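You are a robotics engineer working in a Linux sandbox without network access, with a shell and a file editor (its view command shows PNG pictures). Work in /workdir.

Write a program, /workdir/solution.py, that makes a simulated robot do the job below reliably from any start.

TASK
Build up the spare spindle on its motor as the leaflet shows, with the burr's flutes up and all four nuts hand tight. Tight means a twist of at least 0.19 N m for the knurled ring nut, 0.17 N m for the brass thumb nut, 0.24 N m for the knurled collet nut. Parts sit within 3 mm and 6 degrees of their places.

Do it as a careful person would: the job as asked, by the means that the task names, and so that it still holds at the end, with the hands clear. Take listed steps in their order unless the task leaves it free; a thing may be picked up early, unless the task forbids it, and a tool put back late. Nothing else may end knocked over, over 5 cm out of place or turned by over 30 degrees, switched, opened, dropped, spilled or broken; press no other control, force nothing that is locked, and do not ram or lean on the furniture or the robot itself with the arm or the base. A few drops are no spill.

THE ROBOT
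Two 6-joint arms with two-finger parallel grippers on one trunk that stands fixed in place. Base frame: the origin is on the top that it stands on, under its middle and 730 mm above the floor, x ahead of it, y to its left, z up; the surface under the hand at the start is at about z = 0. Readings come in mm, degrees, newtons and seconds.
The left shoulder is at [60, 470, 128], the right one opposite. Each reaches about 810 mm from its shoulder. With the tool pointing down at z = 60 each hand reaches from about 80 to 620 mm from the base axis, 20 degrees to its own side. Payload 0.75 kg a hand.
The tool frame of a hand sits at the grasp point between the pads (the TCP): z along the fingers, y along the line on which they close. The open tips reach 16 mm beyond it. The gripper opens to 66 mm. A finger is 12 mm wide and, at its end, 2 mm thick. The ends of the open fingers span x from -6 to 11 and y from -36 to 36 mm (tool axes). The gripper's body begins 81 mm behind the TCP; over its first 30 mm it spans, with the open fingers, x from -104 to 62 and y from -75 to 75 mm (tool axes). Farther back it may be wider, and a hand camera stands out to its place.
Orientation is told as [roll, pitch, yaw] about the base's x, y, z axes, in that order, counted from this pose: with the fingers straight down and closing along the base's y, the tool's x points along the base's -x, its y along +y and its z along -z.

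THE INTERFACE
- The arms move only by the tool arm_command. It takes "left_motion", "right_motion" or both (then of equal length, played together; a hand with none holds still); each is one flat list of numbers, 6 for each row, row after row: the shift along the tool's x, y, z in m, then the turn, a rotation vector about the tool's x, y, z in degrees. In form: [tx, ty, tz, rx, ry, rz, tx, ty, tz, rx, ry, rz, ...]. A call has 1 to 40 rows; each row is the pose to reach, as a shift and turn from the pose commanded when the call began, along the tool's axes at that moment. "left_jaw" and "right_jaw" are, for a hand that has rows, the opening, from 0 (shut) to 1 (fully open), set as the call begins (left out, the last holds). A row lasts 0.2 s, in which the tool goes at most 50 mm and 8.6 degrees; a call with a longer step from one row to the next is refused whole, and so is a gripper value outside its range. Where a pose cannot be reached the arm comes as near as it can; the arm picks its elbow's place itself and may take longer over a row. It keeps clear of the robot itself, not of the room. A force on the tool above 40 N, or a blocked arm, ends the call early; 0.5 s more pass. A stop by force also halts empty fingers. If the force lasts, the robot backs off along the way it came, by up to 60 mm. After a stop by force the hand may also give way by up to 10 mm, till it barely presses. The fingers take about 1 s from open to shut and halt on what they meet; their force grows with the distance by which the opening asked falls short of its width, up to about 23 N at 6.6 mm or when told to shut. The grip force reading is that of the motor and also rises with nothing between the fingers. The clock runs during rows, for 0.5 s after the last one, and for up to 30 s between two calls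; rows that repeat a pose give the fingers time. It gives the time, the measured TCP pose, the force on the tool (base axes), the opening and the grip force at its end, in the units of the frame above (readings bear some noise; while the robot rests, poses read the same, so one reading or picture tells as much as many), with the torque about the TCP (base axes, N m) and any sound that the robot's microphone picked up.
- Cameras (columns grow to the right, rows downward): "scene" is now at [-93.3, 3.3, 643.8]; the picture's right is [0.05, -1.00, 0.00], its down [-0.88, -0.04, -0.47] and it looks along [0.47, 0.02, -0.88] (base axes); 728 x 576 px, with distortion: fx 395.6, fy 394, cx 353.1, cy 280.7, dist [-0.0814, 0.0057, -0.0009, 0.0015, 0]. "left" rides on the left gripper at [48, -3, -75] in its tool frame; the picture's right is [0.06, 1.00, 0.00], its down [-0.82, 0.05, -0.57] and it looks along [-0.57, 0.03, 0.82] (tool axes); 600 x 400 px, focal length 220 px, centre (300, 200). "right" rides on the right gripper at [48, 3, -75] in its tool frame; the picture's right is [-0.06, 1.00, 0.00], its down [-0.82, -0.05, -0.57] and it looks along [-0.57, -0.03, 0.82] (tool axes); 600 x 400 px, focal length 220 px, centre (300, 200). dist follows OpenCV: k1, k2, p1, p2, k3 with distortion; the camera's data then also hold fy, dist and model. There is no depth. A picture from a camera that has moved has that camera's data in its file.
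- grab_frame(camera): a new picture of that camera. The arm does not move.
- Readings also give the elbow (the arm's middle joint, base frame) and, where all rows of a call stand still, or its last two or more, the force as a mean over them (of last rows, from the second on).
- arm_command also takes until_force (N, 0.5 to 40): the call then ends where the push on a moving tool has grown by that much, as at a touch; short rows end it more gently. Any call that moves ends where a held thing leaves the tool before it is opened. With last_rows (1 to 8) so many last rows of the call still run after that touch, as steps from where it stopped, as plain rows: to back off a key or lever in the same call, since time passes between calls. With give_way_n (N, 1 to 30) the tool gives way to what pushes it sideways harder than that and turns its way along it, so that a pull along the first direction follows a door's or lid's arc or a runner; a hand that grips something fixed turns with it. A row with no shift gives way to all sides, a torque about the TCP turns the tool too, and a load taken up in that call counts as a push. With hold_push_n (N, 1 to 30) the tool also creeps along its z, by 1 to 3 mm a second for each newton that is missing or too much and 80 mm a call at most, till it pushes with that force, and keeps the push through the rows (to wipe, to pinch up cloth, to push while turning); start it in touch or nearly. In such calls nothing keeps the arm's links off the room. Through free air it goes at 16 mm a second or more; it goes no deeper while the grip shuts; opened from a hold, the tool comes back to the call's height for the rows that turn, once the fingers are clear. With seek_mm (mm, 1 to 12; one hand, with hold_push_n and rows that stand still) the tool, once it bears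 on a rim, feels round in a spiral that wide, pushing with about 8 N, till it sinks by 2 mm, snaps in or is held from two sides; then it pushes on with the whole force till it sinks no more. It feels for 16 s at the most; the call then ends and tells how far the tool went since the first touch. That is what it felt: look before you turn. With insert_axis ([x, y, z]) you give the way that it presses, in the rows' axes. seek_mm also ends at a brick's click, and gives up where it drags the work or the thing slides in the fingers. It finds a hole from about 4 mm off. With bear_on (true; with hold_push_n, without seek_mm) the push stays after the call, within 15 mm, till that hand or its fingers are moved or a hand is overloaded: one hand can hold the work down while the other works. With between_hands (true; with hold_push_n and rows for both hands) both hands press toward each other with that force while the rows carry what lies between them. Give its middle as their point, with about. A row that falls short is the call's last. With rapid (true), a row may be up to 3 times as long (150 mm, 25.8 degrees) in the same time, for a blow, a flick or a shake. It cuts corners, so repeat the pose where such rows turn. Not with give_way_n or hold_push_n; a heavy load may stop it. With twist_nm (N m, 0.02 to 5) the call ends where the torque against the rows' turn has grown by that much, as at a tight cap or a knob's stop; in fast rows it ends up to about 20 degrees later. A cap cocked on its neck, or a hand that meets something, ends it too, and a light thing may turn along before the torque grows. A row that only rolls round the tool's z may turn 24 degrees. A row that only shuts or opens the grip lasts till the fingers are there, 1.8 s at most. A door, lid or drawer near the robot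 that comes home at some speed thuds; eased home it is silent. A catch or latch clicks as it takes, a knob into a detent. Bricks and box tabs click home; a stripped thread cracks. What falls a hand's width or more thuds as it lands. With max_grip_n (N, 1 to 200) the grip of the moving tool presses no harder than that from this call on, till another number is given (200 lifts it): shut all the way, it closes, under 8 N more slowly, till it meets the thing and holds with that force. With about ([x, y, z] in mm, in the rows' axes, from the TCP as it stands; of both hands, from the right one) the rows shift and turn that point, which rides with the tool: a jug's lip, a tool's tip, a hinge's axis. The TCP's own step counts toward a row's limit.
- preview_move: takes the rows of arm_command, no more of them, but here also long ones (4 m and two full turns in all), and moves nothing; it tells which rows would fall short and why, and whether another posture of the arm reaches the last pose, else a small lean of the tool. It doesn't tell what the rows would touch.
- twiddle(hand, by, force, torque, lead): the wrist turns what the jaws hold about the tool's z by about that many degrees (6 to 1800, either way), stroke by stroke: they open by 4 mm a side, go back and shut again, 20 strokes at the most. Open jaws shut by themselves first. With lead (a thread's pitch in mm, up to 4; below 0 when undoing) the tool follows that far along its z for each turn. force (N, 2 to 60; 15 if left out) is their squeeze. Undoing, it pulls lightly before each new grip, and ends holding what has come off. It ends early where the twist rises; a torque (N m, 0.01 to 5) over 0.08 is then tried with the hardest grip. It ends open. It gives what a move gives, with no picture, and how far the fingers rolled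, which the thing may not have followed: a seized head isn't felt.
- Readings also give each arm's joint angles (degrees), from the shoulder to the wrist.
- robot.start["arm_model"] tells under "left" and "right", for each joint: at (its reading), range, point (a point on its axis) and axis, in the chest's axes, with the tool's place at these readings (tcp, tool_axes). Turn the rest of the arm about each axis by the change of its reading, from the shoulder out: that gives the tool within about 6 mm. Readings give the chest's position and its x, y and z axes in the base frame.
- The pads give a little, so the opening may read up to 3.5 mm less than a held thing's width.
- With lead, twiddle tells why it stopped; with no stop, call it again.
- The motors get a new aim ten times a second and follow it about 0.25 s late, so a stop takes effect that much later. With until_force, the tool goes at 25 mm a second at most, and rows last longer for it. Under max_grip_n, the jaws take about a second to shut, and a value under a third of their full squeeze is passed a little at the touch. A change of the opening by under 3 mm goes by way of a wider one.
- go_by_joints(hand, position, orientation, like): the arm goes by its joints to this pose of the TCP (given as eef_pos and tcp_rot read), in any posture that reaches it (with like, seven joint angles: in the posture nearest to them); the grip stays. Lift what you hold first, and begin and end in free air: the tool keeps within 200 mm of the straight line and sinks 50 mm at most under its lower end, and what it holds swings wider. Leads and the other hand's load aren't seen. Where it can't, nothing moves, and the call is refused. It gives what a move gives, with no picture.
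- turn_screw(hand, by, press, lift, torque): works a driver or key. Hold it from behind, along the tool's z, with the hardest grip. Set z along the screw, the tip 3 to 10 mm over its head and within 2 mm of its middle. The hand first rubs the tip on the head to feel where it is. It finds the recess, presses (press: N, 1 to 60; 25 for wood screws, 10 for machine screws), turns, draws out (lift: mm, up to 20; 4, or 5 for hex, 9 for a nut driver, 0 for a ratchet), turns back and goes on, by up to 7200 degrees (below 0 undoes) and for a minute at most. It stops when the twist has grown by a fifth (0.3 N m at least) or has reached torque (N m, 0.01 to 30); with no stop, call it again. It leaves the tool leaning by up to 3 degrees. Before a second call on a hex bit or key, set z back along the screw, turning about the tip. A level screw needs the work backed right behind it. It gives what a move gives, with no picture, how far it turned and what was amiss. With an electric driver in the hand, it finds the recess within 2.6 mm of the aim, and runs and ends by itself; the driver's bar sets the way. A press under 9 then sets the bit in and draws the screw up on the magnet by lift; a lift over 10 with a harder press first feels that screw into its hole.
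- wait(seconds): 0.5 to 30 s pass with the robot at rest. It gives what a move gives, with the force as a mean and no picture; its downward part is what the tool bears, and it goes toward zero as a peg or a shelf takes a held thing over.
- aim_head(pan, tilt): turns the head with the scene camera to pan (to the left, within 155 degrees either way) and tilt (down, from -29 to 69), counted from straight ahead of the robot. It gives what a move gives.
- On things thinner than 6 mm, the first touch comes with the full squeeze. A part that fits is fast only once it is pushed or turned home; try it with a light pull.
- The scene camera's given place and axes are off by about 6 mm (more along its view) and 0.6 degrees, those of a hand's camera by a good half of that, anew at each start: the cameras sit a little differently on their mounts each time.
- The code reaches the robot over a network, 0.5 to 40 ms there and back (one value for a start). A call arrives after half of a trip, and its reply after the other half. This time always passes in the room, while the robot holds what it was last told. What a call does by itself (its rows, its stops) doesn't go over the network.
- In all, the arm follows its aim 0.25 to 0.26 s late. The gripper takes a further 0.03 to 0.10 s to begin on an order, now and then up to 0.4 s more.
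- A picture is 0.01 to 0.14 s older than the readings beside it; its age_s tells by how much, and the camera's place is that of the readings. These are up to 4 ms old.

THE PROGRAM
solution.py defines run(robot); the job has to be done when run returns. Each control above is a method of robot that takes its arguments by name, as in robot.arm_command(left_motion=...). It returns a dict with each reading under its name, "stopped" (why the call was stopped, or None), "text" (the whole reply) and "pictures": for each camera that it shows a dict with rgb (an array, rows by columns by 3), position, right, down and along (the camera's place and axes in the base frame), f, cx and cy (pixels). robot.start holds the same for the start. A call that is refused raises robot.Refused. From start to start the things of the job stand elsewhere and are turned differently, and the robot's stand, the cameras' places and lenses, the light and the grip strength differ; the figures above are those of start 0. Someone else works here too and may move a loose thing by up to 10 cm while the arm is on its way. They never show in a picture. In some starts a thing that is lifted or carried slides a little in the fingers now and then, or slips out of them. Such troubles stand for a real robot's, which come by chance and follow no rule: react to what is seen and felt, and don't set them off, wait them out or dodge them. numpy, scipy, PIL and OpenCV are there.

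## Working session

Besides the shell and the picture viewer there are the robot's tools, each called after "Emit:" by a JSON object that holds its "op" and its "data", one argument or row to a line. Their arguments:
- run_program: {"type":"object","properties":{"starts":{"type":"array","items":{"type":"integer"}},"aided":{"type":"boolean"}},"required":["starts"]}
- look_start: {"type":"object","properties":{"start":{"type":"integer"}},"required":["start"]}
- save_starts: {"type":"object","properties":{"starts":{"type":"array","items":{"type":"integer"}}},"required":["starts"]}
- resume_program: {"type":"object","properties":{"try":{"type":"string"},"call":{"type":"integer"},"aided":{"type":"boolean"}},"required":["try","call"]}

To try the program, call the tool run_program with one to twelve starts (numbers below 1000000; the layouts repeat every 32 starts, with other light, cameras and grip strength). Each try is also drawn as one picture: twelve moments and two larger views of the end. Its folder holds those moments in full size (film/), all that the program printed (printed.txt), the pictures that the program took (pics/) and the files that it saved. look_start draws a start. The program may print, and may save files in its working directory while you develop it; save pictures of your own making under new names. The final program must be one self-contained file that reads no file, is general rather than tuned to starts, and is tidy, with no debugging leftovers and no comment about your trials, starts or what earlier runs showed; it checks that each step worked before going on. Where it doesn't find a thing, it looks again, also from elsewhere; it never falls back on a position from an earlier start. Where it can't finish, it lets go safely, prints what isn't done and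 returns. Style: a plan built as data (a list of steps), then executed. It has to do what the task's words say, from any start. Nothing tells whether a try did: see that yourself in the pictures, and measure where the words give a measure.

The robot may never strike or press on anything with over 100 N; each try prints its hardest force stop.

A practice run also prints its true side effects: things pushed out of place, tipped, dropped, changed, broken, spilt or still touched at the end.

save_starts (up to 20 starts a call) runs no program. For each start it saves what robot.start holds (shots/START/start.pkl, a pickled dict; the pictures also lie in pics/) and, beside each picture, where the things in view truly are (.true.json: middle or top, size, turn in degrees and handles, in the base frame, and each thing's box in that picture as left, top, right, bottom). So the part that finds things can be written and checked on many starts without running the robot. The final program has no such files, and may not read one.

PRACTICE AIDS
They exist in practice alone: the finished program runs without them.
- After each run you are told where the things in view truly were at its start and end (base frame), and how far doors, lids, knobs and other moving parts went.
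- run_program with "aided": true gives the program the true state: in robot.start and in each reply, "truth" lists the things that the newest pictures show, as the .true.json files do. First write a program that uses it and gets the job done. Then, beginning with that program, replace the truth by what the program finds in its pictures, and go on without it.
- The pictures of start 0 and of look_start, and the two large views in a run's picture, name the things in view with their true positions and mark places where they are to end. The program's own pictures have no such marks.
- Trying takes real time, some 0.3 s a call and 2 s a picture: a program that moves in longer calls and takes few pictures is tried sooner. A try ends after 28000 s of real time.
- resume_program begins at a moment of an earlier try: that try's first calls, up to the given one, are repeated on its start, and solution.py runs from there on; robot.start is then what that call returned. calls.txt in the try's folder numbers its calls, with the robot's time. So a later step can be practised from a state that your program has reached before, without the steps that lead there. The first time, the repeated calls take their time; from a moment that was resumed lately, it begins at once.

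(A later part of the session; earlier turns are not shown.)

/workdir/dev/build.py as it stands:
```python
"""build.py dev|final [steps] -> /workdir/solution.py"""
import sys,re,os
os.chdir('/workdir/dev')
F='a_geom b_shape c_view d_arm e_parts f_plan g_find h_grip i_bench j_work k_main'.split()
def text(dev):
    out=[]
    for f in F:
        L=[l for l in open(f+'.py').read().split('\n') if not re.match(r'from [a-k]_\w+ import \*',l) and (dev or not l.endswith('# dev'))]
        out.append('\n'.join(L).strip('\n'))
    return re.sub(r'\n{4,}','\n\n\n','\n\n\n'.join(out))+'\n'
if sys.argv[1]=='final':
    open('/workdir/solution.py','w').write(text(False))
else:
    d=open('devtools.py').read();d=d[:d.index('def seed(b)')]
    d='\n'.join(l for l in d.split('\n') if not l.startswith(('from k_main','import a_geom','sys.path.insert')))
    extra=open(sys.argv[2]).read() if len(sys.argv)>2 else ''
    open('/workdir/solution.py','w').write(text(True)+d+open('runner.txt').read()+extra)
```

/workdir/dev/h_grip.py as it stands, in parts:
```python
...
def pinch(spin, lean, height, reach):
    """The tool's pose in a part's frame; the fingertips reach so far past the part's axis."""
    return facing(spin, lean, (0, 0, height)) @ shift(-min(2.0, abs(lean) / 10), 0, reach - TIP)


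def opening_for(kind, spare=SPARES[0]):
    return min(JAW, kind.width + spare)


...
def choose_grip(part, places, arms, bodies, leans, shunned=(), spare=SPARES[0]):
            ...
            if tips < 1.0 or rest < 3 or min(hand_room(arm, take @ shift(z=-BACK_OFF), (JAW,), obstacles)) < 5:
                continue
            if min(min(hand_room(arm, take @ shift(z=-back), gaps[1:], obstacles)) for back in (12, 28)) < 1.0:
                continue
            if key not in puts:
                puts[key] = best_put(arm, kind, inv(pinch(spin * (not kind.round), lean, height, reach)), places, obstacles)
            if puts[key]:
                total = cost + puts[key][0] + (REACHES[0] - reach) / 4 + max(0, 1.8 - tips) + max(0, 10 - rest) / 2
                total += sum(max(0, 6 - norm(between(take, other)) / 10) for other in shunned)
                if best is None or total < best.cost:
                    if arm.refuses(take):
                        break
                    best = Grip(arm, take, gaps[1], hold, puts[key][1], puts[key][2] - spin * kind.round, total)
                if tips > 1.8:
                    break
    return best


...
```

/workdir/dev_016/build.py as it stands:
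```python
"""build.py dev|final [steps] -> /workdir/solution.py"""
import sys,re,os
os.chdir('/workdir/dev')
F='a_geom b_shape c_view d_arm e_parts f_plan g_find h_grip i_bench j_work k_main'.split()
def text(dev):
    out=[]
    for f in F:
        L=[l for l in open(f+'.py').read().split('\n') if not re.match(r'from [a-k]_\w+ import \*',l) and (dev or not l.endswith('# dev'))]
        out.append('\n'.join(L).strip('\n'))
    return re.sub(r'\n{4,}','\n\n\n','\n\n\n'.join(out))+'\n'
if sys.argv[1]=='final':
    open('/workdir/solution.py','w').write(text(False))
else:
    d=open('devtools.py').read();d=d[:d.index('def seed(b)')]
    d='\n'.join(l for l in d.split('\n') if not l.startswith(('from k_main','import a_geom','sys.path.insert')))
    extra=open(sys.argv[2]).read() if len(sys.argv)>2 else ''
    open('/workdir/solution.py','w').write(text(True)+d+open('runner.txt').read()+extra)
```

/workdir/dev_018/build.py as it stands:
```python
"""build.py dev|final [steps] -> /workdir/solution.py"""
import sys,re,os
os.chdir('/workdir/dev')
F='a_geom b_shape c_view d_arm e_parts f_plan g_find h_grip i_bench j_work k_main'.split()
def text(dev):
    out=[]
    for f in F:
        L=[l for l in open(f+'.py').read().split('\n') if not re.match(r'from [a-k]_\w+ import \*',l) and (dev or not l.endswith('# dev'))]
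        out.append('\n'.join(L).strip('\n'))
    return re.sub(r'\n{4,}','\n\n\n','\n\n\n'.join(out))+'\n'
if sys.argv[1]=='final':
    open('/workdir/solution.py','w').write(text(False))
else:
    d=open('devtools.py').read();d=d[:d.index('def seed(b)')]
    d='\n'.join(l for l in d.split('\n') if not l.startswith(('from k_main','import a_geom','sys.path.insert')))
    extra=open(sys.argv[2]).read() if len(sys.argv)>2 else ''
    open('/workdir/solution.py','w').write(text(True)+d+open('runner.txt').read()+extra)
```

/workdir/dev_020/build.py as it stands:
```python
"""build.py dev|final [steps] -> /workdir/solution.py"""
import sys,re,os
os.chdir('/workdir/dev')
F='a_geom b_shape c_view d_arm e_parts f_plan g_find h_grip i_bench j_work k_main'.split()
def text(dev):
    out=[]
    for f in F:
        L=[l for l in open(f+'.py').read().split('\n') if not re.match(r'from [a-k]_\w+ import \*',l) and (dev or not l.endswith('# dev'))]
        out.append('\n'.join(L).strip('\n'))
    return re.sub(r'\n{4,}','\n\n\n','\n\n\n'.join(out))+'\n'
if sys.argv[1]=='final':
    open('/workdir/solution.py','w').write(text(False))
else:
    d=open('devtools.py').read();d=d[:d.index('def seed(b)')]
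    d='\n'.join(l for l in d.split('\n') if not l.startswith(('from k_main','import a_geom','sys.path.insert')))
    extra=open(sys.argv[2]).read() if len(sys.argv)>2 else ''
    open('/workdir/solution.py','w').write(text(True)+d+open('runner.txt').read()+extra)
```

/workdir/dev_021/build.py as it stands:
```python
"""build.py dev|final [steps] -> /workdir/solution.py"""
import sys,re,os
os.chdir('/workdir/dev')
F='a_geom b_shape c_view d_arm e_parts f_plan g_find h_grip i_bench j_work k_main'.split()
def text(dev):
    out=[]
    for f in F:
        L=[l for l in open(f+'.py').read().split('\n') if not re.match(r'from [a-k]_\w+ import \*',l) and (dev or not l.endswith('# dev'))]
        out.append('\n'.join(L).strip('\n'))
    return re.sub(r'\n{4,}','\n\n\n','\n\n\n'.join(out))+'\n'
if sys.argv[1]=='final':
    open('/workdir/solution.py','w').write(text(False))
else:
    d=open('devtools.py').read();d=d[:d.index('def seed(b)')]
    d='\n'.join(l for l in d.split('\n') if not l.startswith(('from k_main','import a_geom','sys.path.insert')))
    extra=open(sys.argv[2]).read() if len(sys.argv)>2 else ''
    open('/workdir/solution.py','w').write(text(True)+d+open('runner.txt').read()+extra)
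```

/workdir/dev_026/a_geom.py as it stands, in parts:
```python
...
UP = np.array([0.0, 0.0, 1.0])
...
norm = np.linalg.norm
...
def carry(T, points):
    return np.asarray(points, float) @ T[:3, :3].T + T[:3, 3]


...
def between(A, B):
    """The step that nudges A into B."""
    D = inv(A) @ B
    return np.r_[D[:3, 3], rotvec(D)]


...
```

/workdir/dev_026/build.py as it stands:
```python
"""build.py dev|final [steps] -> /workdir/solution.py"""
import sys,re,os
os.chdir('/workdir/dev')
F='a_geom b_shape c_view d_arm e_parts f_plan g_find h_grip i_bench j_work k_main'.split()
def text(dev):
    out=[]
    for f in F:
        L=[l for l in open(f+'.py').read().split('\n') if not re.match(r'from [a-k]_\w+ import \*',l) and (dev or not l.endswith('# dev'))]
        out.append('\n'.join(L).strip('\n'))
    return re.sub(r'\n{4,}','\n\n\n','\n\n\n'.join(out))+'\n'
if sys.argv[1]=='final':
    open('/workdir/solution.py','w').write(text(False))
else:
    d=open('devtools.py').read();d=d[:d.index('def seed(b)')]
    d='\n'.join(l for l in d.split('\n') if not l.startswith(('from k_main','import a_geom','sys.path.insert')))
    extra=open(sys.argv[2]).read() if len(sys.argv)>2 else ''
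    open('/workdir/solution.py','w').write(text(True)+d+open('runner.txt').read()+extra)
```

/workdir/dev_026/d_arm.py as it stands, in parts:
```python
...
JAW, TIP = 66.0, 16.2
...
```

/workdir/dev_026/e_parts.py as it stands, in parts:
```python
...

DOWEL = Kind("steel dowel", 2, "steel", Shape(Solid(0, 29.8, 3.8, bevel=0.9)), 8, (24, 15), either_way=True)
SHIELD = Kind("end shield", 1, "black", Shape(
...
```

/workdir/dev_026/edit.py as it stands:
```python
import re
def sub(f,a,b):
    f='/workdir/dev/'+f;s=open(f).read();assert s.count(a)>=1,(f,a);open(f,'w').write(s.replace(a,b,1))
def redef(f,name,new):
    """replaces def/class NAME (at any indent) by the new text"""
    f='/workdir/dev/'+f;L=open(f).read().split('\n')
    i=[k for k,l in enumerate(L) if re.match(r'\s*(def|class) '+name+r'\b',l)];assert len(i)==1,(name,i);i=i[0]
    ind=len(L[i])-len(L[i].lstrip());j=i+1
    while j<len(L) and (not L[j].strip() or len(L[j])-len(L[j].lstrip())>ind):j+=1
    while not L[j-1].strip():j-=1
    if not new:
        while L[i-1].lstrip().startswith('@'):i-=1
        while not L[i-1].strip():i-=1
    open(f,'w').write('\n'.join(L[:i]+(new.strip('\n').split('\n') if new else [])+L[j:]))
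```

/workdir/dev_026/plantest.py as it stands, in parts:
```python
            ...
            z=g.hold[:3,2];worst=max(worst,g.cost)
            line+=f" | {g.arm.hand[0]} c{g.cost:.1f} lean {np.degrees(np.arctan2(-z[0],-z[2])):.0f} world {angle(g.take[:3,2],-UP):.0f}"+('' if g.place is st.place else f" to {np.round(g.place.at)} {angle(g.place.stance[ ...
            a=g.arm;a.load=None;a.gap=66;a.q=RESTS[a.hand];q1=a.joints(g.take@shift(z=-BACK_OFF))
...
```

```bash
cd /workdir; export OPENBLAS_NUM_THREADS=1; (timeout 550 python dev/plantest.py 3 9 14 15 16 23 2 5 4 > /tmp/p_a0.txt 2>&1 &  timeout 550 python dev/plantest.py 24 26 28 29 12 20 21 13 31 > /tmp/p_b0.txt 2>&1; wait); cat /tmp/p_a0.txt /tmp/p_b0.txt | grep -v '^layout' | tr -s ' ' | cut -c1-200
```

```text
3 steel dowel [-132. -279.] 90 | r c11.6 lean 50 world 40
3 end shield [-151. 264.] 7 | l c8.7 lean 30 world 23
3 brass thumb nut [ 85. -98.] 0 | r c5.6 lean 10 world 10 to [-183. 60.] 0 | l c0.0 lean -0 world 0
 missing brass thumb nut
9 brass thumb nut [-130. 100.] 90 | l c16.6 lean 60 world 33 to [ -87. -300.] 0 | r c0.3 lean -0 world 0
 missing brass thumb nut
14 steel dowel [ 162. -264.] 90 | r c16.1 lean -110 world 20 to [ 20. -266.] 90 | r c6.3 lean 60 world 30
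14 nose housing [-36. 405.] 90 | l c17.0 lean -60 world 30 to [-15. 180.] 0 | l c0.5 lean 20 world 20
14 brass thumb nut [ -17. -123.] 0 | r c5.6 lean 10 world 10 to [-183. -132.] 0 | l c0.0 lean -0 world 0
 missing brass thumb nut
15 steel dowel [160. 135.] 90 | l c8.1 lean 60 world 30
15 ball bearing [-112. 293.] 0 | l c11.3 lean 20 world 20
15 knurled ring nut [-97. 0.] 0 | l c7.2 lean -0 world 0 SLOWROUTE 11
15 brass thumb nut [ 56. -208.] 0 | r c7.6 lean 30 world 30 to [-87. 156.] 0 | l c0.0 lean -0 world 0
 missing brass thumb nut
15 dust ring [-102. -369.] 0 NONE
16 steel dowel [ 162. -262.] 0 | r c9.7 lean 40 world 40
16 brass thumb nut [95. 43.] 0 | l c6.4 lean -10 world 10 to [-183. 60.] 0 | r c0.3 lean -0 world 0
 missing brass thumb nut
16 knurled collet nut [ 171. -299.] 90 | r c19.6 lean -90 world 0 to [ -33. -170.] 90 | r c11.1 lean 50 world 42
23 steel dowel [ 161. -113.] 90 | r c16.2 lean -100 world 10 to [-231. -237.] 90 | r c8.8 lean 70 world 20
23 end shield [-144. 206.] 8 | l c9.6 lean 30 world 25
23 nose housing [212. -20.] 90 | l c24.2 lean 110 world 20 to [-231. 170.] 90 | l c15.2 lean 70 world 25
23 brass thumb nut [ -96. -218.] 0 | r c5.3 lean 10 world 10 to [-183. -132.] 0 | l c0.0 lean -0 world 0
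 missing brass thumb nut
2 brass thumb nut [-150. -206.] 180 | r c33.6 lean -130 world 50 to [ -10. -246.] 90 | r c20.4 lean 50 world 42 to [-183. 60.] 0 | r c0.3 lean -0 world 0
 missing brass thumb nut
5 end shield [ 84. 191.] 0 | l c9.0 lean 40 world 40
5 brass thumb nut [ 64. -188.] 0 | r c5.8 lean 10 world 10 to [-183. 60.] 0 | l c0.0 lean -0 world 0
5 brass thumb nut [ 155. -295.] 56 | r c16.4 lean -50 world 6 to [ -87. -204.] 0 | r c0.3 lean -0 world 0
 missing brass thumb nut
4 nose housing [188. 367.] 90 | l c8.8 lean 50 world 40
4 brass thumb nut [ 36. -196.] 0 | r c5.3 lean 10 world 10 to [-183. -132.] 0 | l c0.0 lean -0 world 0
 missing brass thumb nut
24 end shield [171. 316.] 10 | l c8.1 lean 30 world 24
24 brass thumb nut [98. 13.] 0 | l c6.9 lean 10 world 10 to [-183. 60.] 0 | r c0.3 lean -0 world 0
 missing brass thumb nut
26 steel dowel [ 161. -129.] 90 | r c14.8 lean -100 world 10 to [ -78. -288.] 90 | r c5.9 lean 50 world 40
26 ball bearing [-234. 298.] 0 | l c11.6 lean -30 world 30 to [-183. 60.] 0 | r c2.9 lean 30 world 30
26 brass thumb nut [174. -9.] 0 | l c5.4 lean 20 world 20 to [-183. -132.] 0 | l c0.0 lean -0 world 0
 missing brass thumb nut
28 ball bearing [-213. 308.] 0 NONE
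28 nose housing [-206. 170.] 90 | l c9.0 lean 50 world 40
28 brass thumb nut [ 156. -201.] 0 | r c5.6 lean 10 world 10 to [-183. -132.] 0 | l c0.0 lean -0 world 0
 missing brass thumb nut
28 spring collet [159. -95.] 84 | r c17.1 lean 60 world 24 to [ -87. -204.] 0 | l c1.9 lean 30 world 30
29 nose housing [219. 181.] 90 | l c18.7 lean 90 world 0 to [ -7. 289.] 90 | l c12.9 lean 60 world 30 to [ 57. 180.] 0 | l c0.3 lean 10 world 10
 missing brass thumb nut
29 spring collet [160. 36.] 84 | l c18.5 lean -90 world 6 to [ 91. 171.] 84 | l c12.4 lean 40 world 46
12 end shield [ 27. 166.] 0 | l c8.0 lean 30 world 30
12 brass thumb nut [ -72. -324.] 0 | r c5.6 lean -0 world 0 to [-183. -132.] 0 | l c0.0 lean -0 world 0
 missing brass thumb nut
20 end shield [-82. 386.] 6 | l c11.4 lean 30 world 34
20 nose housing [-198. 83.] 90 | l c16.8 lean 70 world 25 to [-15. 180.] 0 | l c0.5 lean 20 world 20
20 brass thumb nut [134. -46.] 0 | r c5.3 lean 10 world 10 to [-183. -132.] 0 | l c0.0 lean -0 world 0
20 brass thumb nut [ 159. -268.] 90 | r c28.1 lean -90 world 0 to [ -84. -149.] 90 | r c19.8 lean 50 world 42 to [-183. 60.] 0 | r c0.3 lean -0 world 0
 missing brass thumb nut
21 end shield [-25. 192.] 0 | l c7.5 lean 30 world 30
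21 brass thumb nut [161. 20.] 90 | l c16.2 lean 50 world 42 to [-183. -132.] 0 | l c0.0 lean -0 world 0
 missing brass thumb nut
13 nose housing [-135. 253.] 90 | l c12.0 lean 50 world 40 to [ 57. 180.] 0 | l c0.6 lean 10 world 10
13 brass thumb nut [-148. -222.] 0 | l c8.4 lean 30 world 30 to [-87. 156.] 0 | l c0.0 lean -0 world 0
 missing brass thumb nut
31 brass thumb nut [ 1. -350.] 45 | r c10.0 lean 30 world 15 to [-87. 156.] 0 | l c0.3 lean -0 world 0
 missing brass thumb nut
```

```bash
cd /workdir; cat > /tmp/e9.py <<'EOF'
import sys;sys.path.insert(0,'/workdir/dev')
from edit import *
sub('h_grip.py','''def opening_for(''','''def bite(kind, hold):
    """How far the pads reach past the axis of a part that is held so; a round part squirts out of a shallow pinch."""
    x, _, z = carry(hold, np.outer(np.arange(0.5, kind.shape.high[2]), UP)).T
    return TIP - z[np.abs(x - 1) < 5].min()


def opening_for(''')
sub('h_grip.py','''                total += sum(max(0, 6 - norm(between(take, other)) / 10) for other in shunned)
''','''                total += 2 * max(0, 3 - bite(kind, hold))
                total += sum(max(0, 6 - norm(between(take, other)) / 10) for other in shunned)
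''')
sub('e_parts.py','8, (24, 15), either_way','8, (24, 21, 15), either_way')
sub('plantest.py','''f" | {g.arm.hand[0]} c{g.cost:.1f} lean''','''f" | {g.arm.hand[0]} c{g.cost:.1f} b{bite(k,g.hold):.1f} lean''')
EOF
python /tmp/e9.py;  export OPENBLAS_NUM_THREADS=1; (timeout 550 python dev/plantest.py 3 9 14 15 16 23 2 5 4 > /tmp/p_a1.txt 2>&1 &  timeout 550 python dev/plantest.py 24 26 28 29 12 20 21 13 31 > /tmp/p_b1.txt 2>&1; wait); cat /tmp/p_a1.txt /tmp/p_b1.txt | grep -v -E '^layout|missing|shield|\] 0 \|' | tr -s ' ' | cut -c1-200; grep -h '^layout' /tmp/p_[ab]0.txt | awk '{printf "%s:%s ",$2,$4}'; echo; grep -h '^layout' /tmp/p_[ab]1.txt | awk '{printf "%s:%s ",$2,$4}'
```

```text
3 steel dowel [-132. -279.] 90 | r c16.5 b0.5 lean 50 world 40
14 steel dowel [ 162. -264.] 90 | r c22.1 b1.9 lean -110 world 20 to [ 20. -266.] 90 | r c9.1 b1.8 lean 60 world 30
15 steel dowel [160. 135.] 90 | l c10.1 b1.8 lean 50 world 40
15 dust ring [-102. -369.] 0 NONE
16 knurled collet nut [ 171. -299.] 90 | r c19.6 b6.0 lean -90 world 0 to [ -33. -170.] 90 | r c11.1 b9.3 lean 50 world 42
23 steel dowel [ 161. -113.] 90 | r c22.8 b1.0 lean -100 world 10 to [-231. -237.] 90 | r c11.3 b1.9 lean 70 world 20
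24 steel dowel [ 73. -357.] 90 | r c10.1 b1.8 lean 50 world 40
26 steel dowel [ 161. -129.] 90 | r c21.2 b1.9 lean -110 world 20 to [ -78. -288.] 90 | r c8.7 b1.8 lean 50 world 40
28 ball bearing [-213. 308.] 0 NONE
28 nose housing [-206. 170.] 90 | l c9.0 b10.8 lean 50 world 40
29 spring collet [160. 36.] 84 | l c20.1 b4.5 lean -90 world 6 to [ 91. 171.] 84 | l c14.0 b2.7 lean 70 world 20
3:30 9:27 14:58 15:38 16:33 23:71 2:37 5:31 4:23 24:21 26:46 28:47 29:50 12:14 20:79 21:23 13:32 31:22 
3:69 9:36 14:117 15:104 16:49 23:112 2:43 24:44 26:87 28:89 29:91 12:19 20:94 21:27 13:35 31:22 
```

```bash
cat /tmp/p_a1.txt /tmp/p_b1.txt | tr -s ' ' | awk -F'|' '$1!~/\] 0 $/ && NF>1 && $1!~/shield/' | grep -v dowel | cut -c1-220; cd /workdir; grep -n "^FINGER" -A4 dev/d_arm.py | head -20
```

```text
9 brass thumb nut [-130. 100.] 90 | l c18.1 b2.3 lean 60 world 33 to [ -87. -300.] 0 | r c0.3 b10.5 lean -0 world 0
14 nose housing [-36. 405.] 90 | l c17.0 b8.2 lean -60 world 30 to [-15. 180.] 0 | l c0.5 b16.8 lean 20 world 20
16 knurled collet nut [ 171. -299.] 90 | r c19.6 b6.0 lean -90 world 0 to [ -33. -170.] 90 | r c11.1 b9.3 lean 50 world 42
23 nose housing [212. -20.] 90 | l c24.9 b7.2 lean 110 world 20 to [ -4. 216.] 90 | l c16.3 b8.2 lean -60 world 30 to [-15. 180.] 0 | l c0.5 b16.8 lean 20 world 20
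2 brass thumb nut [-150. -206.] 180 | r c34.5 b3.3 lean -130 world 50 to [ -10. -246.] 90 | r c21.0 b2.9 lean 50 world 42 to [-183. 60.] 0 | r c0.3 b10.5 lean -0 world 0
28 nose housing [-206. 170.] 90 | l c9.0 b10.8 lean 50 world 40
28 spring collet [159. -95.] 84 | r c17.1 b3.3 lean 60 world 24 to [ -87. -204.] 0 | l c1.9 b7.5 lean 30 world 30
29 nose housing [219. 181.] 90 | l c18.7 b6.0 lean 90 world 0 to [ -7. 289.] 90 | l c12.9 b9.2 lean 60 world 30 to [ 57. 180.] 0 | l c0.3 b17.3 lean 10 world 10
29 spring collet [160. 36.] 84 | l c20.1 b4.5 lean -90 world 6 to [ 91. 171.] 84 | l c14.0 b2.7 lean 70 world 20
20 nose housing [-198. 83.] 90 | l c16.8 b6.4 lean 70 world 25 to [-15. 180.] 0 | l c0.5 b16.8 lean 20 world 20
20 brass thumb nut [ 159. -268.] 90 | r c28.7 b6.0 lean -90 world 0 to [ -84. -149.] 90 | r c20.4 b2.9 lean 50 world 42 to [-183. 60.] 0 | r c0.3 b10.5 lean -0 world 0
21 brass thumb nut [161. 20.] 90 | l c22.4 b-0.1 lean 50 world 42 to [-183. -132.] 0 | l c0.0 b10.5 lean -0 world 0
13 nose housing [-135. 253.] 90 | l c12.0 b10.8 lean 50 world 40 to [ 57. 180.] 0 | l c0.6 b17.3 lean 10 world 10
31 brass thumb nut [ 1. -350.] 45 | r c10.0 b9.9 lean 30 world 15 to [-87. 156.] 0 | l c0.3 b10.5 lean -0 world 0
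26:FINGER = ((16.5, -4.0, 8.0, 0.0, 2.0), (-35.0, -19.5, 19.0, 4.8, 24.5), (-55.0, -26.0, 22.0, 6.8, 32.0),
27-          (-81.0, -26.0, 24.0, 8.0, 36.0))
28:FINGER_EDGES = np.array([
29-    [5.85, 0, 16.14, -3.85, 0.2, 16.18], [-2.26, 0.39, 14.43, -24.19, 6.18, -49.54],
30-    [8.36, 1.7, 16.81, 18.8, 24.29, -35.02], [7.1, 5.1, -27.69, 10.64, 7.33, -46.91],
31-    [13.28, 7.07, -46.35, 20.61, 8.16, -54.19], [7.47, 8.07, -55.4, 18.69, 8.37, -55.26]]).reshape(-1, 2, 3)
32-PALM = Shape(Solid(-108, -81, 2, (21, 73)), Solid(-200, -108, 10, (22, 32)),
```

```bash
cd /workdir; python dev/build.py dev; rm -rf dev_027; cp -r dev dev_027
```

```text
(no output)
```

Emit:
{"op": "run_program", "data": {
  "starts": [252,221,247,233,195,238,207,248,250,213],
  "aided": true
}}

```text
start 252: the program ran to its end; ended at 1369 s after 887 calls; force stops 0; side effects: none; picture: runs/027_start252/film.png
truly, at the start (base frame, mm): steel dowel middle [201.0, -43.0, 27.0], turned 55.0 degrees; steel dowel middle [168.0, 105.0, 15.0], turned -147.0 degrees; end shield middle [326.0, 199.0, 23.0], turned -171.0 degrees; ball bearing middle [77.0, 338.0, 6.0], turned 25.0 degrees; ball bearing middle [503.0, 212.0, 6.0], turned 53.0 degrees; brass spacer middle [303.0, 381.0, 15.0], turned 170.0 degrees; nose housing middle [84.0, 200.0, 29.0], turned 104.0 degrees; dust ring middle [170.0, -195.0, 15.0], turned -81.0 degrees; spring collet middle [449.0, -65.0, 8.0], turned 92.0 degrees; gold trimming burr middle [385.0, -260.0, 43.0], turned -90.0 degrees; knurled ring nut middle [272.0, -176.0, 18.0], turned 38.0 degrees; brass thumb nut middle [425.0, -267.0, 20.0], turned -66.0 degrees; brass thumb nut middle [446.0, -171.0, 8.0], turned 166.0 degrees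; knurled collet nut middle [335.0, -231.0, 24.0], turned 125.0 degrees; spindle motor middle [290.0, 30.0, 114.0], turned -90.0 degrees; spindle kit board middle [305.0, 30.0, 12.0], turned -90.0 degrees
truly, at the end (base frame, mm): steel dowel middle [262.0, 3.0, 97.0], turned 3.0 degrees; end shield middle [290.0, 31.0, 105.0], turned 89.0 degrees; nose housing middle [290.0, 30.0, 142.0], turned -90.0 degrees; dust ring middle [290.0, 31.0, 185.0], turned 162.0 degrees; spring collet middle [290.0, 30.0, 215.0], turned -124.0 degrees; gold trimming burr middle [290.0, 30.0, 233.0], turned -30.0 degrees; brass thumb nut middle [290.0, -19.0, 188.0], turned -49.0 degrees; brass thumb nut middle [290.0, 79.0, 188.0], turned -101.0 degrees; knurled collet nut middle [290.0, 30.0, 220.0], turned 172.0 degrees; spindle leaflet middle [574.0, -270.0, 133.0], turned -90.0 degrees
The spindle is built up.

start 221: the program ran to its end; ended at 1317 s after 893 calls; force stops 0; side effects: none; picture: runs/027_start221/film.png
truly, at the start (base frame, mm): steel dowel middle [349.0, -357.0, 15.0], turned -25.0 degrees; steel dowel middle [300.0, -186.0, 27.0], turned -68.0 degrees; end shield middle [315.0, 195.0, 23.0], turned -90.0 degrees; ball bearing middle [432.0, -49.0, 6.0], turned -71.0 degrees; ball bearing middle [403.0, 419.0, 6.0], turned 71.0 degrees; brass spacer middle [232.0, 387.0, 14.0], turned -117.0 degrees; nose housing middle [459.0, 211.0, 28.0], turned -86.0 degrees; dust ring middle [76.0, -126.0, 5.0], turned -159.0 degrees; spring collet middle [400.0, 67.0, 8.0], turned 80.0 degrees; gold trimming burr middle [335.0, -260.0, 43.0], turned -90.0 degrees; knurled ring nut middle [208.0, 199.0, 18.0], turned 180.0 degrees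; brass thumb nut middle [344.0, -14.0, 20.0], turned 147.0 degrees; brass thumb nut middle [84.0, -200.0, 8.0], turned 32.0 degrees; knurled collet nut middle [167.0, -187.0, 24.0], turned 162.0 degrees; spindle leaflet middle [507.0, -319.0, 133.0], turned -89.0 degrees
truly, at the end (base frame, mm): steel dowel middle [211.0, 3.0, 97.0], turned -64.0 degrees; steel dowel middle [268.0, 58.0, 97.0], turned -166.0 degrees; end shield middle [240.0, 31.0, 105.0], turned -91.0 degrees; nose housing middle [240.0, 30.0, 142.0], turned 90.0 degrees; dust ring middle [240.0, 31.0, 185.0], turned -113.0 degrees; spring collet middle [239.0, 30.0, 215.0], turned -90.0 degrees; gold trimming burr middle [239.0, 30.0, 233.0], turned -66.0 degrees; brass thumb nut middle [240.0, 80.0, 188.0], turned 99.0 degrees; brass thumb nut middle [240.0, -18.0, 188.0], turned -16.0 degrees; knurled collet nut middle [240.0, 31.0, 220.0], turned -109.0 degrees; spindle leaflet middle [507.0, -319.0, 133.0], turned -89.0 degrees
The spindle is built up.

start 247: the program ran to its end; ended at 1358 s after 890 calls; force stops 0; side effects: none; picture: runs/027_start247/film.png
truly, at the start (base frame, mm): steel dowel middle [451.0, -83.0, 4.0], turned 90.0 degrees; steel dowel middle [185.0, 99.0, 27.0], turned -135.0 degrees; end shield middle [146.0, 236.0, 19.0], turned 61.0 degrees; ball bearing middle [207.0, 413.0, 6.0], turned -26.0 degrees; ball bearing middle [471.0, 421.0, 6.0], turned -160.0 degrees; brass spacer middle [469.0, 316.0, 8.0], turned -149.0 degrees; nose housing middle [502.0, 10.0, 29.0], turned 83.0 degrees; dust ring middle [439.0, -269.0, 15.0], turned -127.0 degrees; spring collet middle [160.0, -138.0, 8.0], turned -98.0 degrees;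 gold trimming burr middle [385.0, -260.0, 43.0], turned -90.0 degrees; knurled ring nut middle [256.0, -251.0, 18.0], turned 22.0 degrees; brass thumb nut middle [194.0, -188.0, 20.0], turned 39.0 degrees; brass thumb nut middle [268.0, -340.0, 8.0], turned 62.0 degrees; knurled collet nut middle [412.0, -333.0, 12.0], turned -127.0 degrees; spindle motor middle [290.0, 30.0, 114.0], turned -90.0 degrees; spindle kit board middle [305.0, 30.0, 12.0], turned -90.0 degrees
truly, at the end (base frame, mm): steel dowel middle [262.0, 2.0, 97.0], turned -140.0 degrees; end shield middle [290.0, 30.0, 105.0], turned 90.0 degrees; nose housing middle [290.0, 30.0, 142.0], turned -91.0 degrees; dust ring middle [290.0, 30.0, 185.0], turned -63.0 degrees; spring collet middle [290.0, 30.0, 215.0], turned 118.0 degrees; gold trimming burr middle [290.0, 30.0, 233.0], turned -20.0 degrees; brass thumb nut middle [290.0, 79.0, 188.0], turned 66.0 degrees; brass thumb nut middle [290.0, -19.0, 188.0], turned 66.0 degrees; knurled collet nut middle [290.0, 30.0, 220.0], turned -148.0 degrees; spindle leaflet middle [574.0, -270.0, 133.0], turned -90.0 degrees
The spindle is built up.

start 233: the program ran to its end; ended at 1178 s after 811 calls; force stops 0; side effects: none; picture: runs/027_start233/film.png
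truly, at the start (base frame, mm): steel dowel middle [140.0, -178.0, 15.0], turned -112.0 degrees; steel dowel middle [201.0, -150.0, 27.0], turned 58.0 degrees; end shield middle [459.0, 52.0, 20.0], turned 34.0 degrees; ball bearing middle [65.0, 224.0, 6.0], turned 168.0 degrees; ball bearing middle [499.0, 179.0, 6.0], turned -18.0 degrees; brass spacer middle [376.0, 245.0, 20.0], turned 5.0 degrees; nose housing middle [308.0, 413.0, 38.0], turned -89.0 degrees; dust ring middle [261.0, -192.0, 17.0], turned -34.0 degrees; spring collet middle [345.0, -334.0, 8.0], turned -26.0 degrees; gold trimming burr middle [385.0, -260.0, 43.0], turned -90.0 degrees; knurled ring nut middle [193.0, -218.0, 18.0], turned -116.0 degrees; brass thumb nut middle [352.0, 149.0, 20.0], turned 82.0 degrees; brass thumb nut middle [160.0, 130.0, 11.0], turned -88.0 degrees; knurled collet nut middle [269.0, -336.0, 15.0], turned -180.0 degrees; spindle motor middle [290.0, 30.0, 114.0], turned -90.0 degrees; spindle kit board middle [305.0, 30.0, 12.0], turned -90.0 degrees
truly, at the end (base frame, mm): steel dowel middle [262.0, 2.0, 97.0], turned -22.0 degrees; steel dowel middle [318.0, 58.0, 97.0], turned -33.0 degrees; end shield middle [290.0, 31.0, 105.0], turned -90.0 degrees; nose housing middle [290.0, 30.0, 142.0], turned -90.0 degrees; dust ring middle [290.0, 31.0, 185.0], turned -69.0 degrees; spring collet middle [290.0, 31.0, 215.0], turned 85.0 degrees; gold trimming burr middle [290.0, 31.0, 233.0], turned -20.0 degrees; brass thumb nut middle [290.0, 79.0, 188.0], turned 85.0 degrees; brass thumb nut middle [290.0, -19.0, 188.0], turned -79.0 degrees; knurled collet nut middle [290.0, 30.0, 220.0], turned 60.0 degrees; spindle leaflet middle [561.0, -274.0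, 133.0], turned -86.0 degrees
The spindle is built up.

start 195: the program ran to its end; ended at 1308 s after 764 calls; force stops 0; side effects: sp nut1 on the floor; picture: runs/027_start195/film.png
truly, at the start (base frame, mm): steel dowel middle [158.0, -249.0, 4.0], turned -90.0 degrees; steel dowel middle [200.0, -21.0, 27.0], turned 38.0 degrees; end shield middle [139.0, 294.0, 19.0], turned -40.0 degrees; ball bearing middle [343.0, 364.0, 18.0], turned -34.0 degrees; ball bearing middle [553.0, 45.0, 6.0], turned -132.0 degrees; brass spacer middle [453.0, 230.0, 8.0], turned 177.0 degrees; nose housing middle [335.0, 240.0, 50.0], turned 13.0 degrees; dust ring middle [273.0, -385.0, 5.0], turned -74.0 degrees; spring collet middle [421.0, 50.0, 26.0], turned 104.0 degrees; gold trimming burr middle [385.0, -260.0, 43.0], turned -90.0 degrees; knurled ring nut middle [474.0, 53.0, 6.0], turned 54.0 degrees; brass thumb nut middle [130.0, -119.0, 8.0], turned -61.0 degrees; brass thumb nut middle [375.0, -68.0, 20.0], turned 128.0 degrees; knurled collet nut middle [140.0, -212.0, 12.0], turned -102.0 degrees; spindle motor middle [290.0, 30.0, 114.0], turned -90.0 degrees; spindle kit board middle [305.0, 30.0, 12.0], turned -90.0 degrees
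truly, at the end (base frame, mm): steel dowel middle [262.0, 2.0, 97.0], turned 100.0 degrees; end shield middle [290.0, 30.0, 105.0], turned 90.0 degrees; nose housing middle [290.0, 30.0, 142.0], turned -90.0 degrees; dust ring middle [273.0, -385.0, 5.0], turned -74.0 degrees; spring collet middle [421.0, 50.0, 26.0], turned 104.0 degrees; gold trimming burr middle [385.0, -260.0, 43.0], turned -90.0 degrees; brass thumb nut middle [290.0, 80.0, 188.0], turned 54.0 degrees; knurled collet nut middle [140.0, -212.0, 12.0], turned -102.0 degrees; spindle leaflet middle [584.0, -228.0, 133.0], turned -90.0 degrees
Stopped: the brass thumb nut could not be fitted (the brass thumb nut is nowhere to be seen).
Not done: brass thumb nut, dust ring, spring collet, gold trimming burr, knurled collet nut.

start 238: the program ran to its end; ended at 1348 s after 918 calls; force stops 0; side effects: none; picture: runs/027_start238/film.png
truly, at the start (base frame, mm): steel dowel middle [354.0, -287.0, 27.0], turned -127.0 degrees; steel dowel middle [452.0, -234.0, 4.0], turned -91.0 degrees; end shield middle [473.0, 303.0, 19.0], turned -31.0 degrees; ball bearing middle [412.0, 44.0, 18.0], turned -113.0 degrees; ball bearing middle [156.0, 191.0, 12.0], turned 155.0 degrees; brass spacer middle [454.0, 185.0, 8.0], turned 178.0 degrees; nose housing middle [254.0, 435.0, 29.0], turned -173.0 degrees; dust ring middle [242.0, -323.0, 12.0], turned 170.0 degrees; spring collet middle [438.0, -344.0, 14.0], turned -16.0 degrees; gold trimming burr middle [385.0, -260.0, 43.0], turned -90.0 degrees; knurled ring nut middle [228.0, -246.0, 18.0], turned -35.0 degrees; brass thumb nut middle [273.0, -93.0, 20.0], turned -70.0 degrees; brass thumb nut middle [308.0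, -186.0, 20.0], turned -147.0 degrees; knurled collet nut middle [252.0, -174.0, 24.0], turned -64.0 degrees; spindle motor middle [290.0, 30.0, 114.0], turned -90.0 degrees; spindle kit board middle [305.0, 30.0, 12.0], turned -90.0 degrees
truly, at the end (base frame, mm): steel dowel middle [261.0, 3.0, 97.0], turned -169.0 degrees; steel dowel middle [318.0, 58.0, 97.0], turned 152.0 degrees; end shield middle [290.0, 31.0, 105.0], turned -90.0 degrees; nose housing middle [290.0, 30.0, 142.0], turned -90.0 degrees; dust ring middle [290.0, 31.0, 185.0], turned -29.0 degrees; spring collet middle [289.0, 30.0, 215.0], turned -1.0 degrees; gold trimming burr middle [289.0, 30.0, 233.0], turned -20.0 degrees; brass thumb nut middle [290.0, 79.0, 188.0], turned -19.0 degrees; brass thumb nut middle [289.0, -19.0, 188.0], turned -173.0 degrees; knurled collet nut middle [290.0, 30.0, 220.0], turned -62.0 degrees; spindle leaflet middle [567.0, -297.0, 133.0], turned -89.0 degrees
The spindle is built up.

start 207: the program ran to its end; ended at 1295 s after 872 calls; force stops 0; side effects: none; picture: runs/027_start207/film.png
truly, at the start (base frame, mm): steel dowel middle [350.0, 165.0, 4.0], turned -94.0 degrees; steel dowel middle [242.0, -334.0, 15.0], turned -72.0 degrees; end shield middle [343.0, 63.0, 22.0], turned -68.0 degrees; ball bearing middle [78.0, 323.0, 18.0], turned -112.0 degrees; ball bearing middle [240.0, 255.0, 18.0], turned -147.0 degrees; brass spacer middle [367.0, 276.0, 8.0], turned 134.0 degrees; nose housing middle [78.0, 217.0, 50.0], turned 19.0 degrees; dust ring middle [88.0, -339.0, 5.0], turned 136.0 degrees; spring collet middle [29.0, -121.0, 14.0], turned 157.0 degrees; gold trimming burr middle [285.0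, -260.0, 43.0], turned -90.0 degrees; knurled ring nut middle [93.0, 30.0, 18.0], turned 170.0 degrees; brass thumb nut middle [246.0, -178.0, 20.0], turned -138.0 degrees; brass thumb nut middle [333.0, -256.0, 20.0], turned -89.0 degrees; knurled collet nut middle [77.0, -213.0, 24.0], turned 116.0 degrees; spindle motor middle [190.0, 30.0, 114.0], turned -90.0 degrees; spindle kit board middle [205.0, 30.0, 12.0], turned -90.0 degrees
truly, at the end (base frame, mm): steel dowel middle [218.0, 58.0, 97.0], turned 88.0 degrees; steel dowel middle [162.0, 2.0, 97.0], turned -18.0 degrees; end shield middle [190.0, 30.0, 105.0], turned -90.0 degrees; nose housing middle [190.0, 30.0, 142.0], turned 90.0 degrees; dust ring middle [190.0, 31.0, 185.0], turned 11.0 degrees; spring collet middle [190.0, 30.0, 215.0], turned 99.0 degrees; gold trimming burr middle [190.0, 30.0, 233.0], turned -55.0 degrees; brass thumb nut middle [190.0, 79.0, 188.0], turned -77.0 degrees; brass thumb nut middle [190.0, -19.0, 188.0], turned -105.0 degrees; knurled collet nut middle [190.0, 30.0, 220.0], turned 45.0 degrees; spindle leaflet middle [465.0, -253.0, 133.0], turned -88.0 degrees; yellow tray middle [370.0, -755.0, 27.0], turned -90.0 degrees
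The spindle is built up.

start 248: the program ran to its end; ended at 1672 s after 1013 calls; force stops 0; side effects: none; picture: runs/027_start248/film.png
truly, at the start (base frame, mm): steel dowel middle [363.0, -327.0, 4.0], turned 0.0 degrees; steel dowel middle [251.0, -217.0, 27.0], turned -167.0 degrees; end shield middle [460.0, 346.0, 19.0], turned -96.0 degrees; ball bearing middle [324.0, 378.0, 15.0], turned -96.0 degrees; ball bearing middle [215.0, 342.0, 18.0], turned -129.0 degrees; brass spacer middle [152.0, 276.0, 8.0], turned 102.0 degrees; nose housing middle [337.0, 258.0, 50.0], turned -118.0 degrees; dust ring middle [249.0, -114.0, 17.0], turned 5.0 degrees; spring collet middle [333.0, -94.0, 26.0], turned -23.0 degrees; gold trimming burr middle [385.0, -260.0, 43.0], turned -90.0 degrees; knurled ring nut middle [409.0, -315.0, 15.0], turned 158.0 degrees; brass thumb nut middle [127.0, 206.0, 8.0], turned 49.0 degrees; brass thumb nut middle [388.0, 43.0, 20.0], turned -53.0 degrees; knurled collet nut middle [240.0, -327.0, 12.0], turned 112.0 degrees; spindle motor middle [290.0, 30.0, 114.0], turned -90.0 degrees; spindle kit board middle [305.0, 30.0, 12.0], turned -90.0 degrees
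truly, at the end (base frame, mm): steel dowel middle [262.0, 2.0, 97.0], turned -36.0 degrees; steel dowel middle [318.0, 58.0, 97.0], turned 140.0 degrees; end shield middle [290.0, 30.0, 105.0], turned -90.0 degrees; nose housing middle [290.0, 30.0, 142.0], turned -90.0 degrees; dust ring middle [290.0, 30.0, 185.0], turned 10.0 degrees; spring collet middle [290.0, 30.0, 215.0], turned -13.0 degrees; gold trimming burr middle [290.0, 31.0, 233.0], turned -19.0 degrees; brass thumb nut middle [290.0, 79.0, 188.0], turned 48.0 degrees; brass thumb nut middle [290.0, -19.0, 188.0], turned -28.0 degrees; knurled collet nut middle [290.0, 30.0, 220.0], turned 103.0 degrees; spindle leaflet middle [551.0, -263.0, 133.0], turned -90.0 degrees
The spindle is built up.

start 250: the program ran to its end; ended at 1218 s after 865 calls; force stops 0; side effects: none; picture: runs/027_start250/film.png
truly, at the start (base frame, mm): steel dowel middle [194.0, -94.0, 27.0], turned 170.0 degrees; steel dowel middle [451.0, -99.0, 4.0], turned -89.0 degrees; end shield middle [398.0, 216.0, 23.0], turned -5.0 degrees; ball bearing middle [55.0, 328.0, 6.0], turned -90.0 degrees; ball bearing middle [228.0, 237.0, 18.0], turned 63.0 degrees; brass spacer middle [250.0, 409.0, 8.0], turned -32.0 degrees; nose housing middle [465.0, 338.0, 38.0], turned -148.0 degrees; dust ring middle [280.0, -370.0, 5.0], turned 177.0 degrees; spring collet middle [427.0, -36.0, 26.0], turned -156.0 degrees; gold trimming burr middle [385.0, -260.0, 43.0], turned -90.0 degrees; knurled ring nut middle [308.0, -159.0, 18.0], turned 63.0 degrees; brass thumb nut middle [464.0, 21.0, 8.0], turned -28.0 degrees; brass thumb nut middle [197.0, -198.0, 20.0], turned 167.0 degrees; knurled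 collet nut middle [274.0, -270.0, 24.0], turned -57.0 degrees; spindle motor middle [290.0, 30.0, 114.0], turned -90.0 degrees; spindle kit board middle [305.0, 30.0, 12.0], turned -90.0 degrees
truly, at the end (base frame, mm): steel dowel middle [318.0, 59.0, 97.0], turned 84.0 degrees; steel dowel middle [261.0, 3.0, 97.0], turned 155.0 degrees; end shield middle [289.0, 32.0, 105.0], turned -90.0 degrees; nose housing middle [289.0, 31.0, 142.0], turned 90.0 degrees; dust ring middle [290.0, 31.0, 185.0], turned 156.0 degrees; spring collet middle [289.0, 31.0, 215.0], turned -156.0 degrees; gold trimming burr middle [289.0, 31.0, 233.0], turned -80.0 degrees; brass thumb nut middle [290.0, 80.0, 188.0], turned -51.0 degrees; brass thumb nut middle [289.0, -18.0, 188.0], turned 149.0 degrees; knurled collet nut middle [289.0, 31.0, 220.0], turned -92.0 degrees; spindle leaflet middle [565.0, -234.0, 133.0], turned -90.0 degrees
The spindle is built up.

start 213: the program ran to its end; ended at 1314 s after 866 calls; force stops 2, the hardest at 41 N; side effects: none; picture: runs/027_start213/film.png
truly, at the start (base frame, mm): steel dowel middle [483.0, 53.0, 15.0], turned 107.0 degrees; steel dowel middle [387.0, -337.0, 15.0], turned -163.0 degrees; end shield middle [265.0, 222.0, 23.0], turned -134.0 degrees; ball bearing middle [452.0, 300.0, 13.0], turned -113.0 degrees; ball bearing middle [67.0, 163.0, 6.0], turned -76.0 degrees; brass spacer middle [478.0, 142.0, 8.0], turned -8.0 degrees; nose housing middle [299.0, 419.0, 38.0], turned -178.0 degrees; dust ring middle [322.0, -119.0, 17.0], turned 51.0 degrees; spring collet middle [244.0, -113.0, 26.0], turned 72.0 degrees; gold trimming burr middle [385.0, -260.0, 43.0], turned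 -90.0 degrees; knurled ring nut middle [249.0, -245.0, 18.0], turned 97.0 degrees; brass thumb nut middle [451.0, 50.0, 11.0], turned -96.0 degrees; brass thumb nut middle [159.0, -254.0, 8.0], turned -161.0 degrees; knurled collet nut middle [434.0, -240.0, 24.0], turned 85.0 degrees; spindle motor middle [290.0, 30.0, 114.0], turned -90.0 degrees; spindle kit board middle [305.0, 30.0, 12.0], turned -90.0 degrees
truly, at the end (base frame, mm): steel dowel middle [317.0, 59.0, 97.0], turned -9.0 degrees; steel dowel middle [261.0, 3.0, 97.0], turned -127.0 degrees; end shield middle [289.0, 31.0, 105.0], turned -90.0 degrees; nose housing middle [289.0, 32.0, 142.0], turned 90.0 degrees; dust ring middle [289.0, 31.0, 185.0], turned 81.0 degrees; spring collet middle [289.0, 31.0, 215.0], turned 79.0 degrees; gold trimming burr middle [289.0, 32.0, 233.0], turned -3.0 degrees; brass thumb nut middle [289.0, 80.0, 188.0], turned -108.0 degrees; brass thumb nut middle [289.0, -18.0, 188.0], turned -169.0 degrees; knurled collet nut middle [289.0, 31.0, 220.0], turned 85.0 degrees; spindle leaflet middle [573.0, -276.0, 133.0], turned -90.0 degrees
The spindle is built up.
```

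```bash
cd /workdir; for s in 252 221 247 233 195 238 207 248 250 213; do echo "--- $s"; /tmp/L 027 $s | awk '/^==/{h=$0} /TROUBLE|MOTOR|NO VIEW|^ #|Traceback/{if(h){print h;h=""}print}' | cut -c1-130 ; done; /tmp/L 027 195 | awk '/^== brass th/{n++} n==2' | grep -v -E 'fits' | cut -c1-170 | head -40
```

```text
--- 252
--- 221
== ball bearing (234.0, 143)
 # 154 arm_command stopped in row 1 (left hand): the held thing left the tool
 TROUBLE the ball bearing slipped from the fingers (255.6, 155)
--- 247
== brass spacer (370.8, 203)
 TROUBLE the brass spacer is not where it was (376.6, 205)
--- 233
--- 195
== steel dowel (134.5, 59)
 TROUBLE the steel dowel is not between the fingers (194.0, 73)
== brass thumb nut (712.3, 435)
 # 449 arm_command stopped in row 9 (right hand): the held thing left the tool
 TROUBLE the brass thumb nut slipped from the fingers (741.4, 450)
 # 452 arm_command heard: thud, thud
== brass thumb nut (920.6, 555)
 TROUBLE the brass thumb nut is nowhere to be seen (1128.5, 672)
 TROUBLE the brass thumb nut is nowhere to be seen (1300.3, 763)
Traceback (most recent call last):
--- 238
== nose housing (591.9, 389)
 TROUBLE the nose housing is not where it was (659.2, 417)
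--- 207
== knurled collet nut (1141.2, 767)
 TROUBLE the knurled collet nut is not between the fingers (1158.2, 777)
 TROUBLE the knurled collet nut is not where it was (1170.2, 783)
--- 248
== steel dowel (118.2, 60)
 # 76 arm_command stopped in row 8 (right hand): the held thing left the tool
 TROUBLE the steel dowel slipped from the fingers (172.9, 77)
 TROUBLE the steel dowel is not where it was (284.7, 115)
== ball bearing (510.3, 247)
 # 260 arm_command stopped in row 1 (left hand): the held thing left the tool
 TROUBLE the ball bearing slipped from the fingers (534.1, 261)
== brass thumb nut (1052.9, 608)
 # 639 arm_command stopped in row 1 (right hand): the held thing left the tool
 TROUBLE the brass thumb nut slipped from the fingers (1106.0, 640)
== knurled collet nut (1469.0, 881)
 # 890 arm_command stopped in row 11 (right hand): the held thing left the tool
 TROUBLE the knurled collet nut slipped from the fingers (1489.6, 891)
--- 250
== brass thumb nut (917.9, 648)
 MOTOR [-0.81 1.86 -0.09] TRUE [ 0. 1. 114.] tilt 0 yaw -90.0
--- 213
== brass thumb nut (561.5, 395)
 # 423 arm_command stopped in row 3 (left hand): the force on the tool passed its limit at 40 N (the readings are from after the s
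 TROUBLE the hand met something on its way to the brass thumb nut (635.1, 424)
 # 435 arm_command stopped in row 3 (left hand): the force on the tool passed its limit at 41 N (the readings are from after the s
 TROUBLE the hand met something on its way to the brass thumb nut (668.8, 436)
== brass thumb nut (1004.6, 649)
 MOTOR [-1.01 1.93 -0.13] TRUE [ 0. 1. 114.] tilt 0 yaw -90.0
== brass thumb nut (920.6, 555)
 found [] unclear []
 found [('ust ring', [-17.0, -416.0, 5.0], 0, 0.63), ('ing burr', [95.0, -290.0, 41.0], 1, 0.73), ('llet nut', [-150.0, -242.0, 12.0], 0, 0.69), ('g collet', [131.0, 20.0
 found [] unclear []
 found [] unclear []
 perched TRUE [ 0. 50. 188.] tilt 0 yaw 54.0
 found [('ust ring', [-17.0, -416.0, 5.0], 0, 0.73), ('ing burr', [95.0, -290.0, 42.0], 0, 0.72), ('llet nut', [-150.0, -243.0, 12.0], 0, 0.69), ('g collet', [131.0, 20.0
 found [] unclear []
 found [] unclear []
 perched TRUE [ 0. 50. 188.] tilt 0 yaw 54.0
 TROUBLE the brass thumb nut is nowhere to be seen (1128.5, 672)
 found [] unclear []
 found [] unclear []
 found [] unclear []
 perched TRUE [ 0. 50. 188.] tilt 0 yaw 54.0
 found [('ust ring', [-17.0, -416.0, 5.0], 0, 0.7), ('ing burr', [96.0, -290.0, 42.0], 1, 0.71), ('llet nut', [-150.0, -243.0, 12.0], 0, 0.71), ('g collet', [131.0, 20.0,
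 found [] unclear []
 found [] unclear []
 perched TRUE [ 0. 50. 188.] tilt 0 yaw 54.0
 TROUBLE the brass thumb nut is nowhere to be seen (1300.3, 763)
Traceback (most recent call last):
solution.py", line 2395, in run
er.carry_out(to_do[0])
~~~~~~~~~~~~^^^^^^^^^^
solution.py", line 2050, in carry_out
e Trouble(f"the {step.kind.name} could not be fitted ({troubles[-1]})")
h>.Trouble: the brass thumb nut could not be fitted (the brass thumb nut is nowhere to be seen)

END cpu 254 (1308.2, 764)
```

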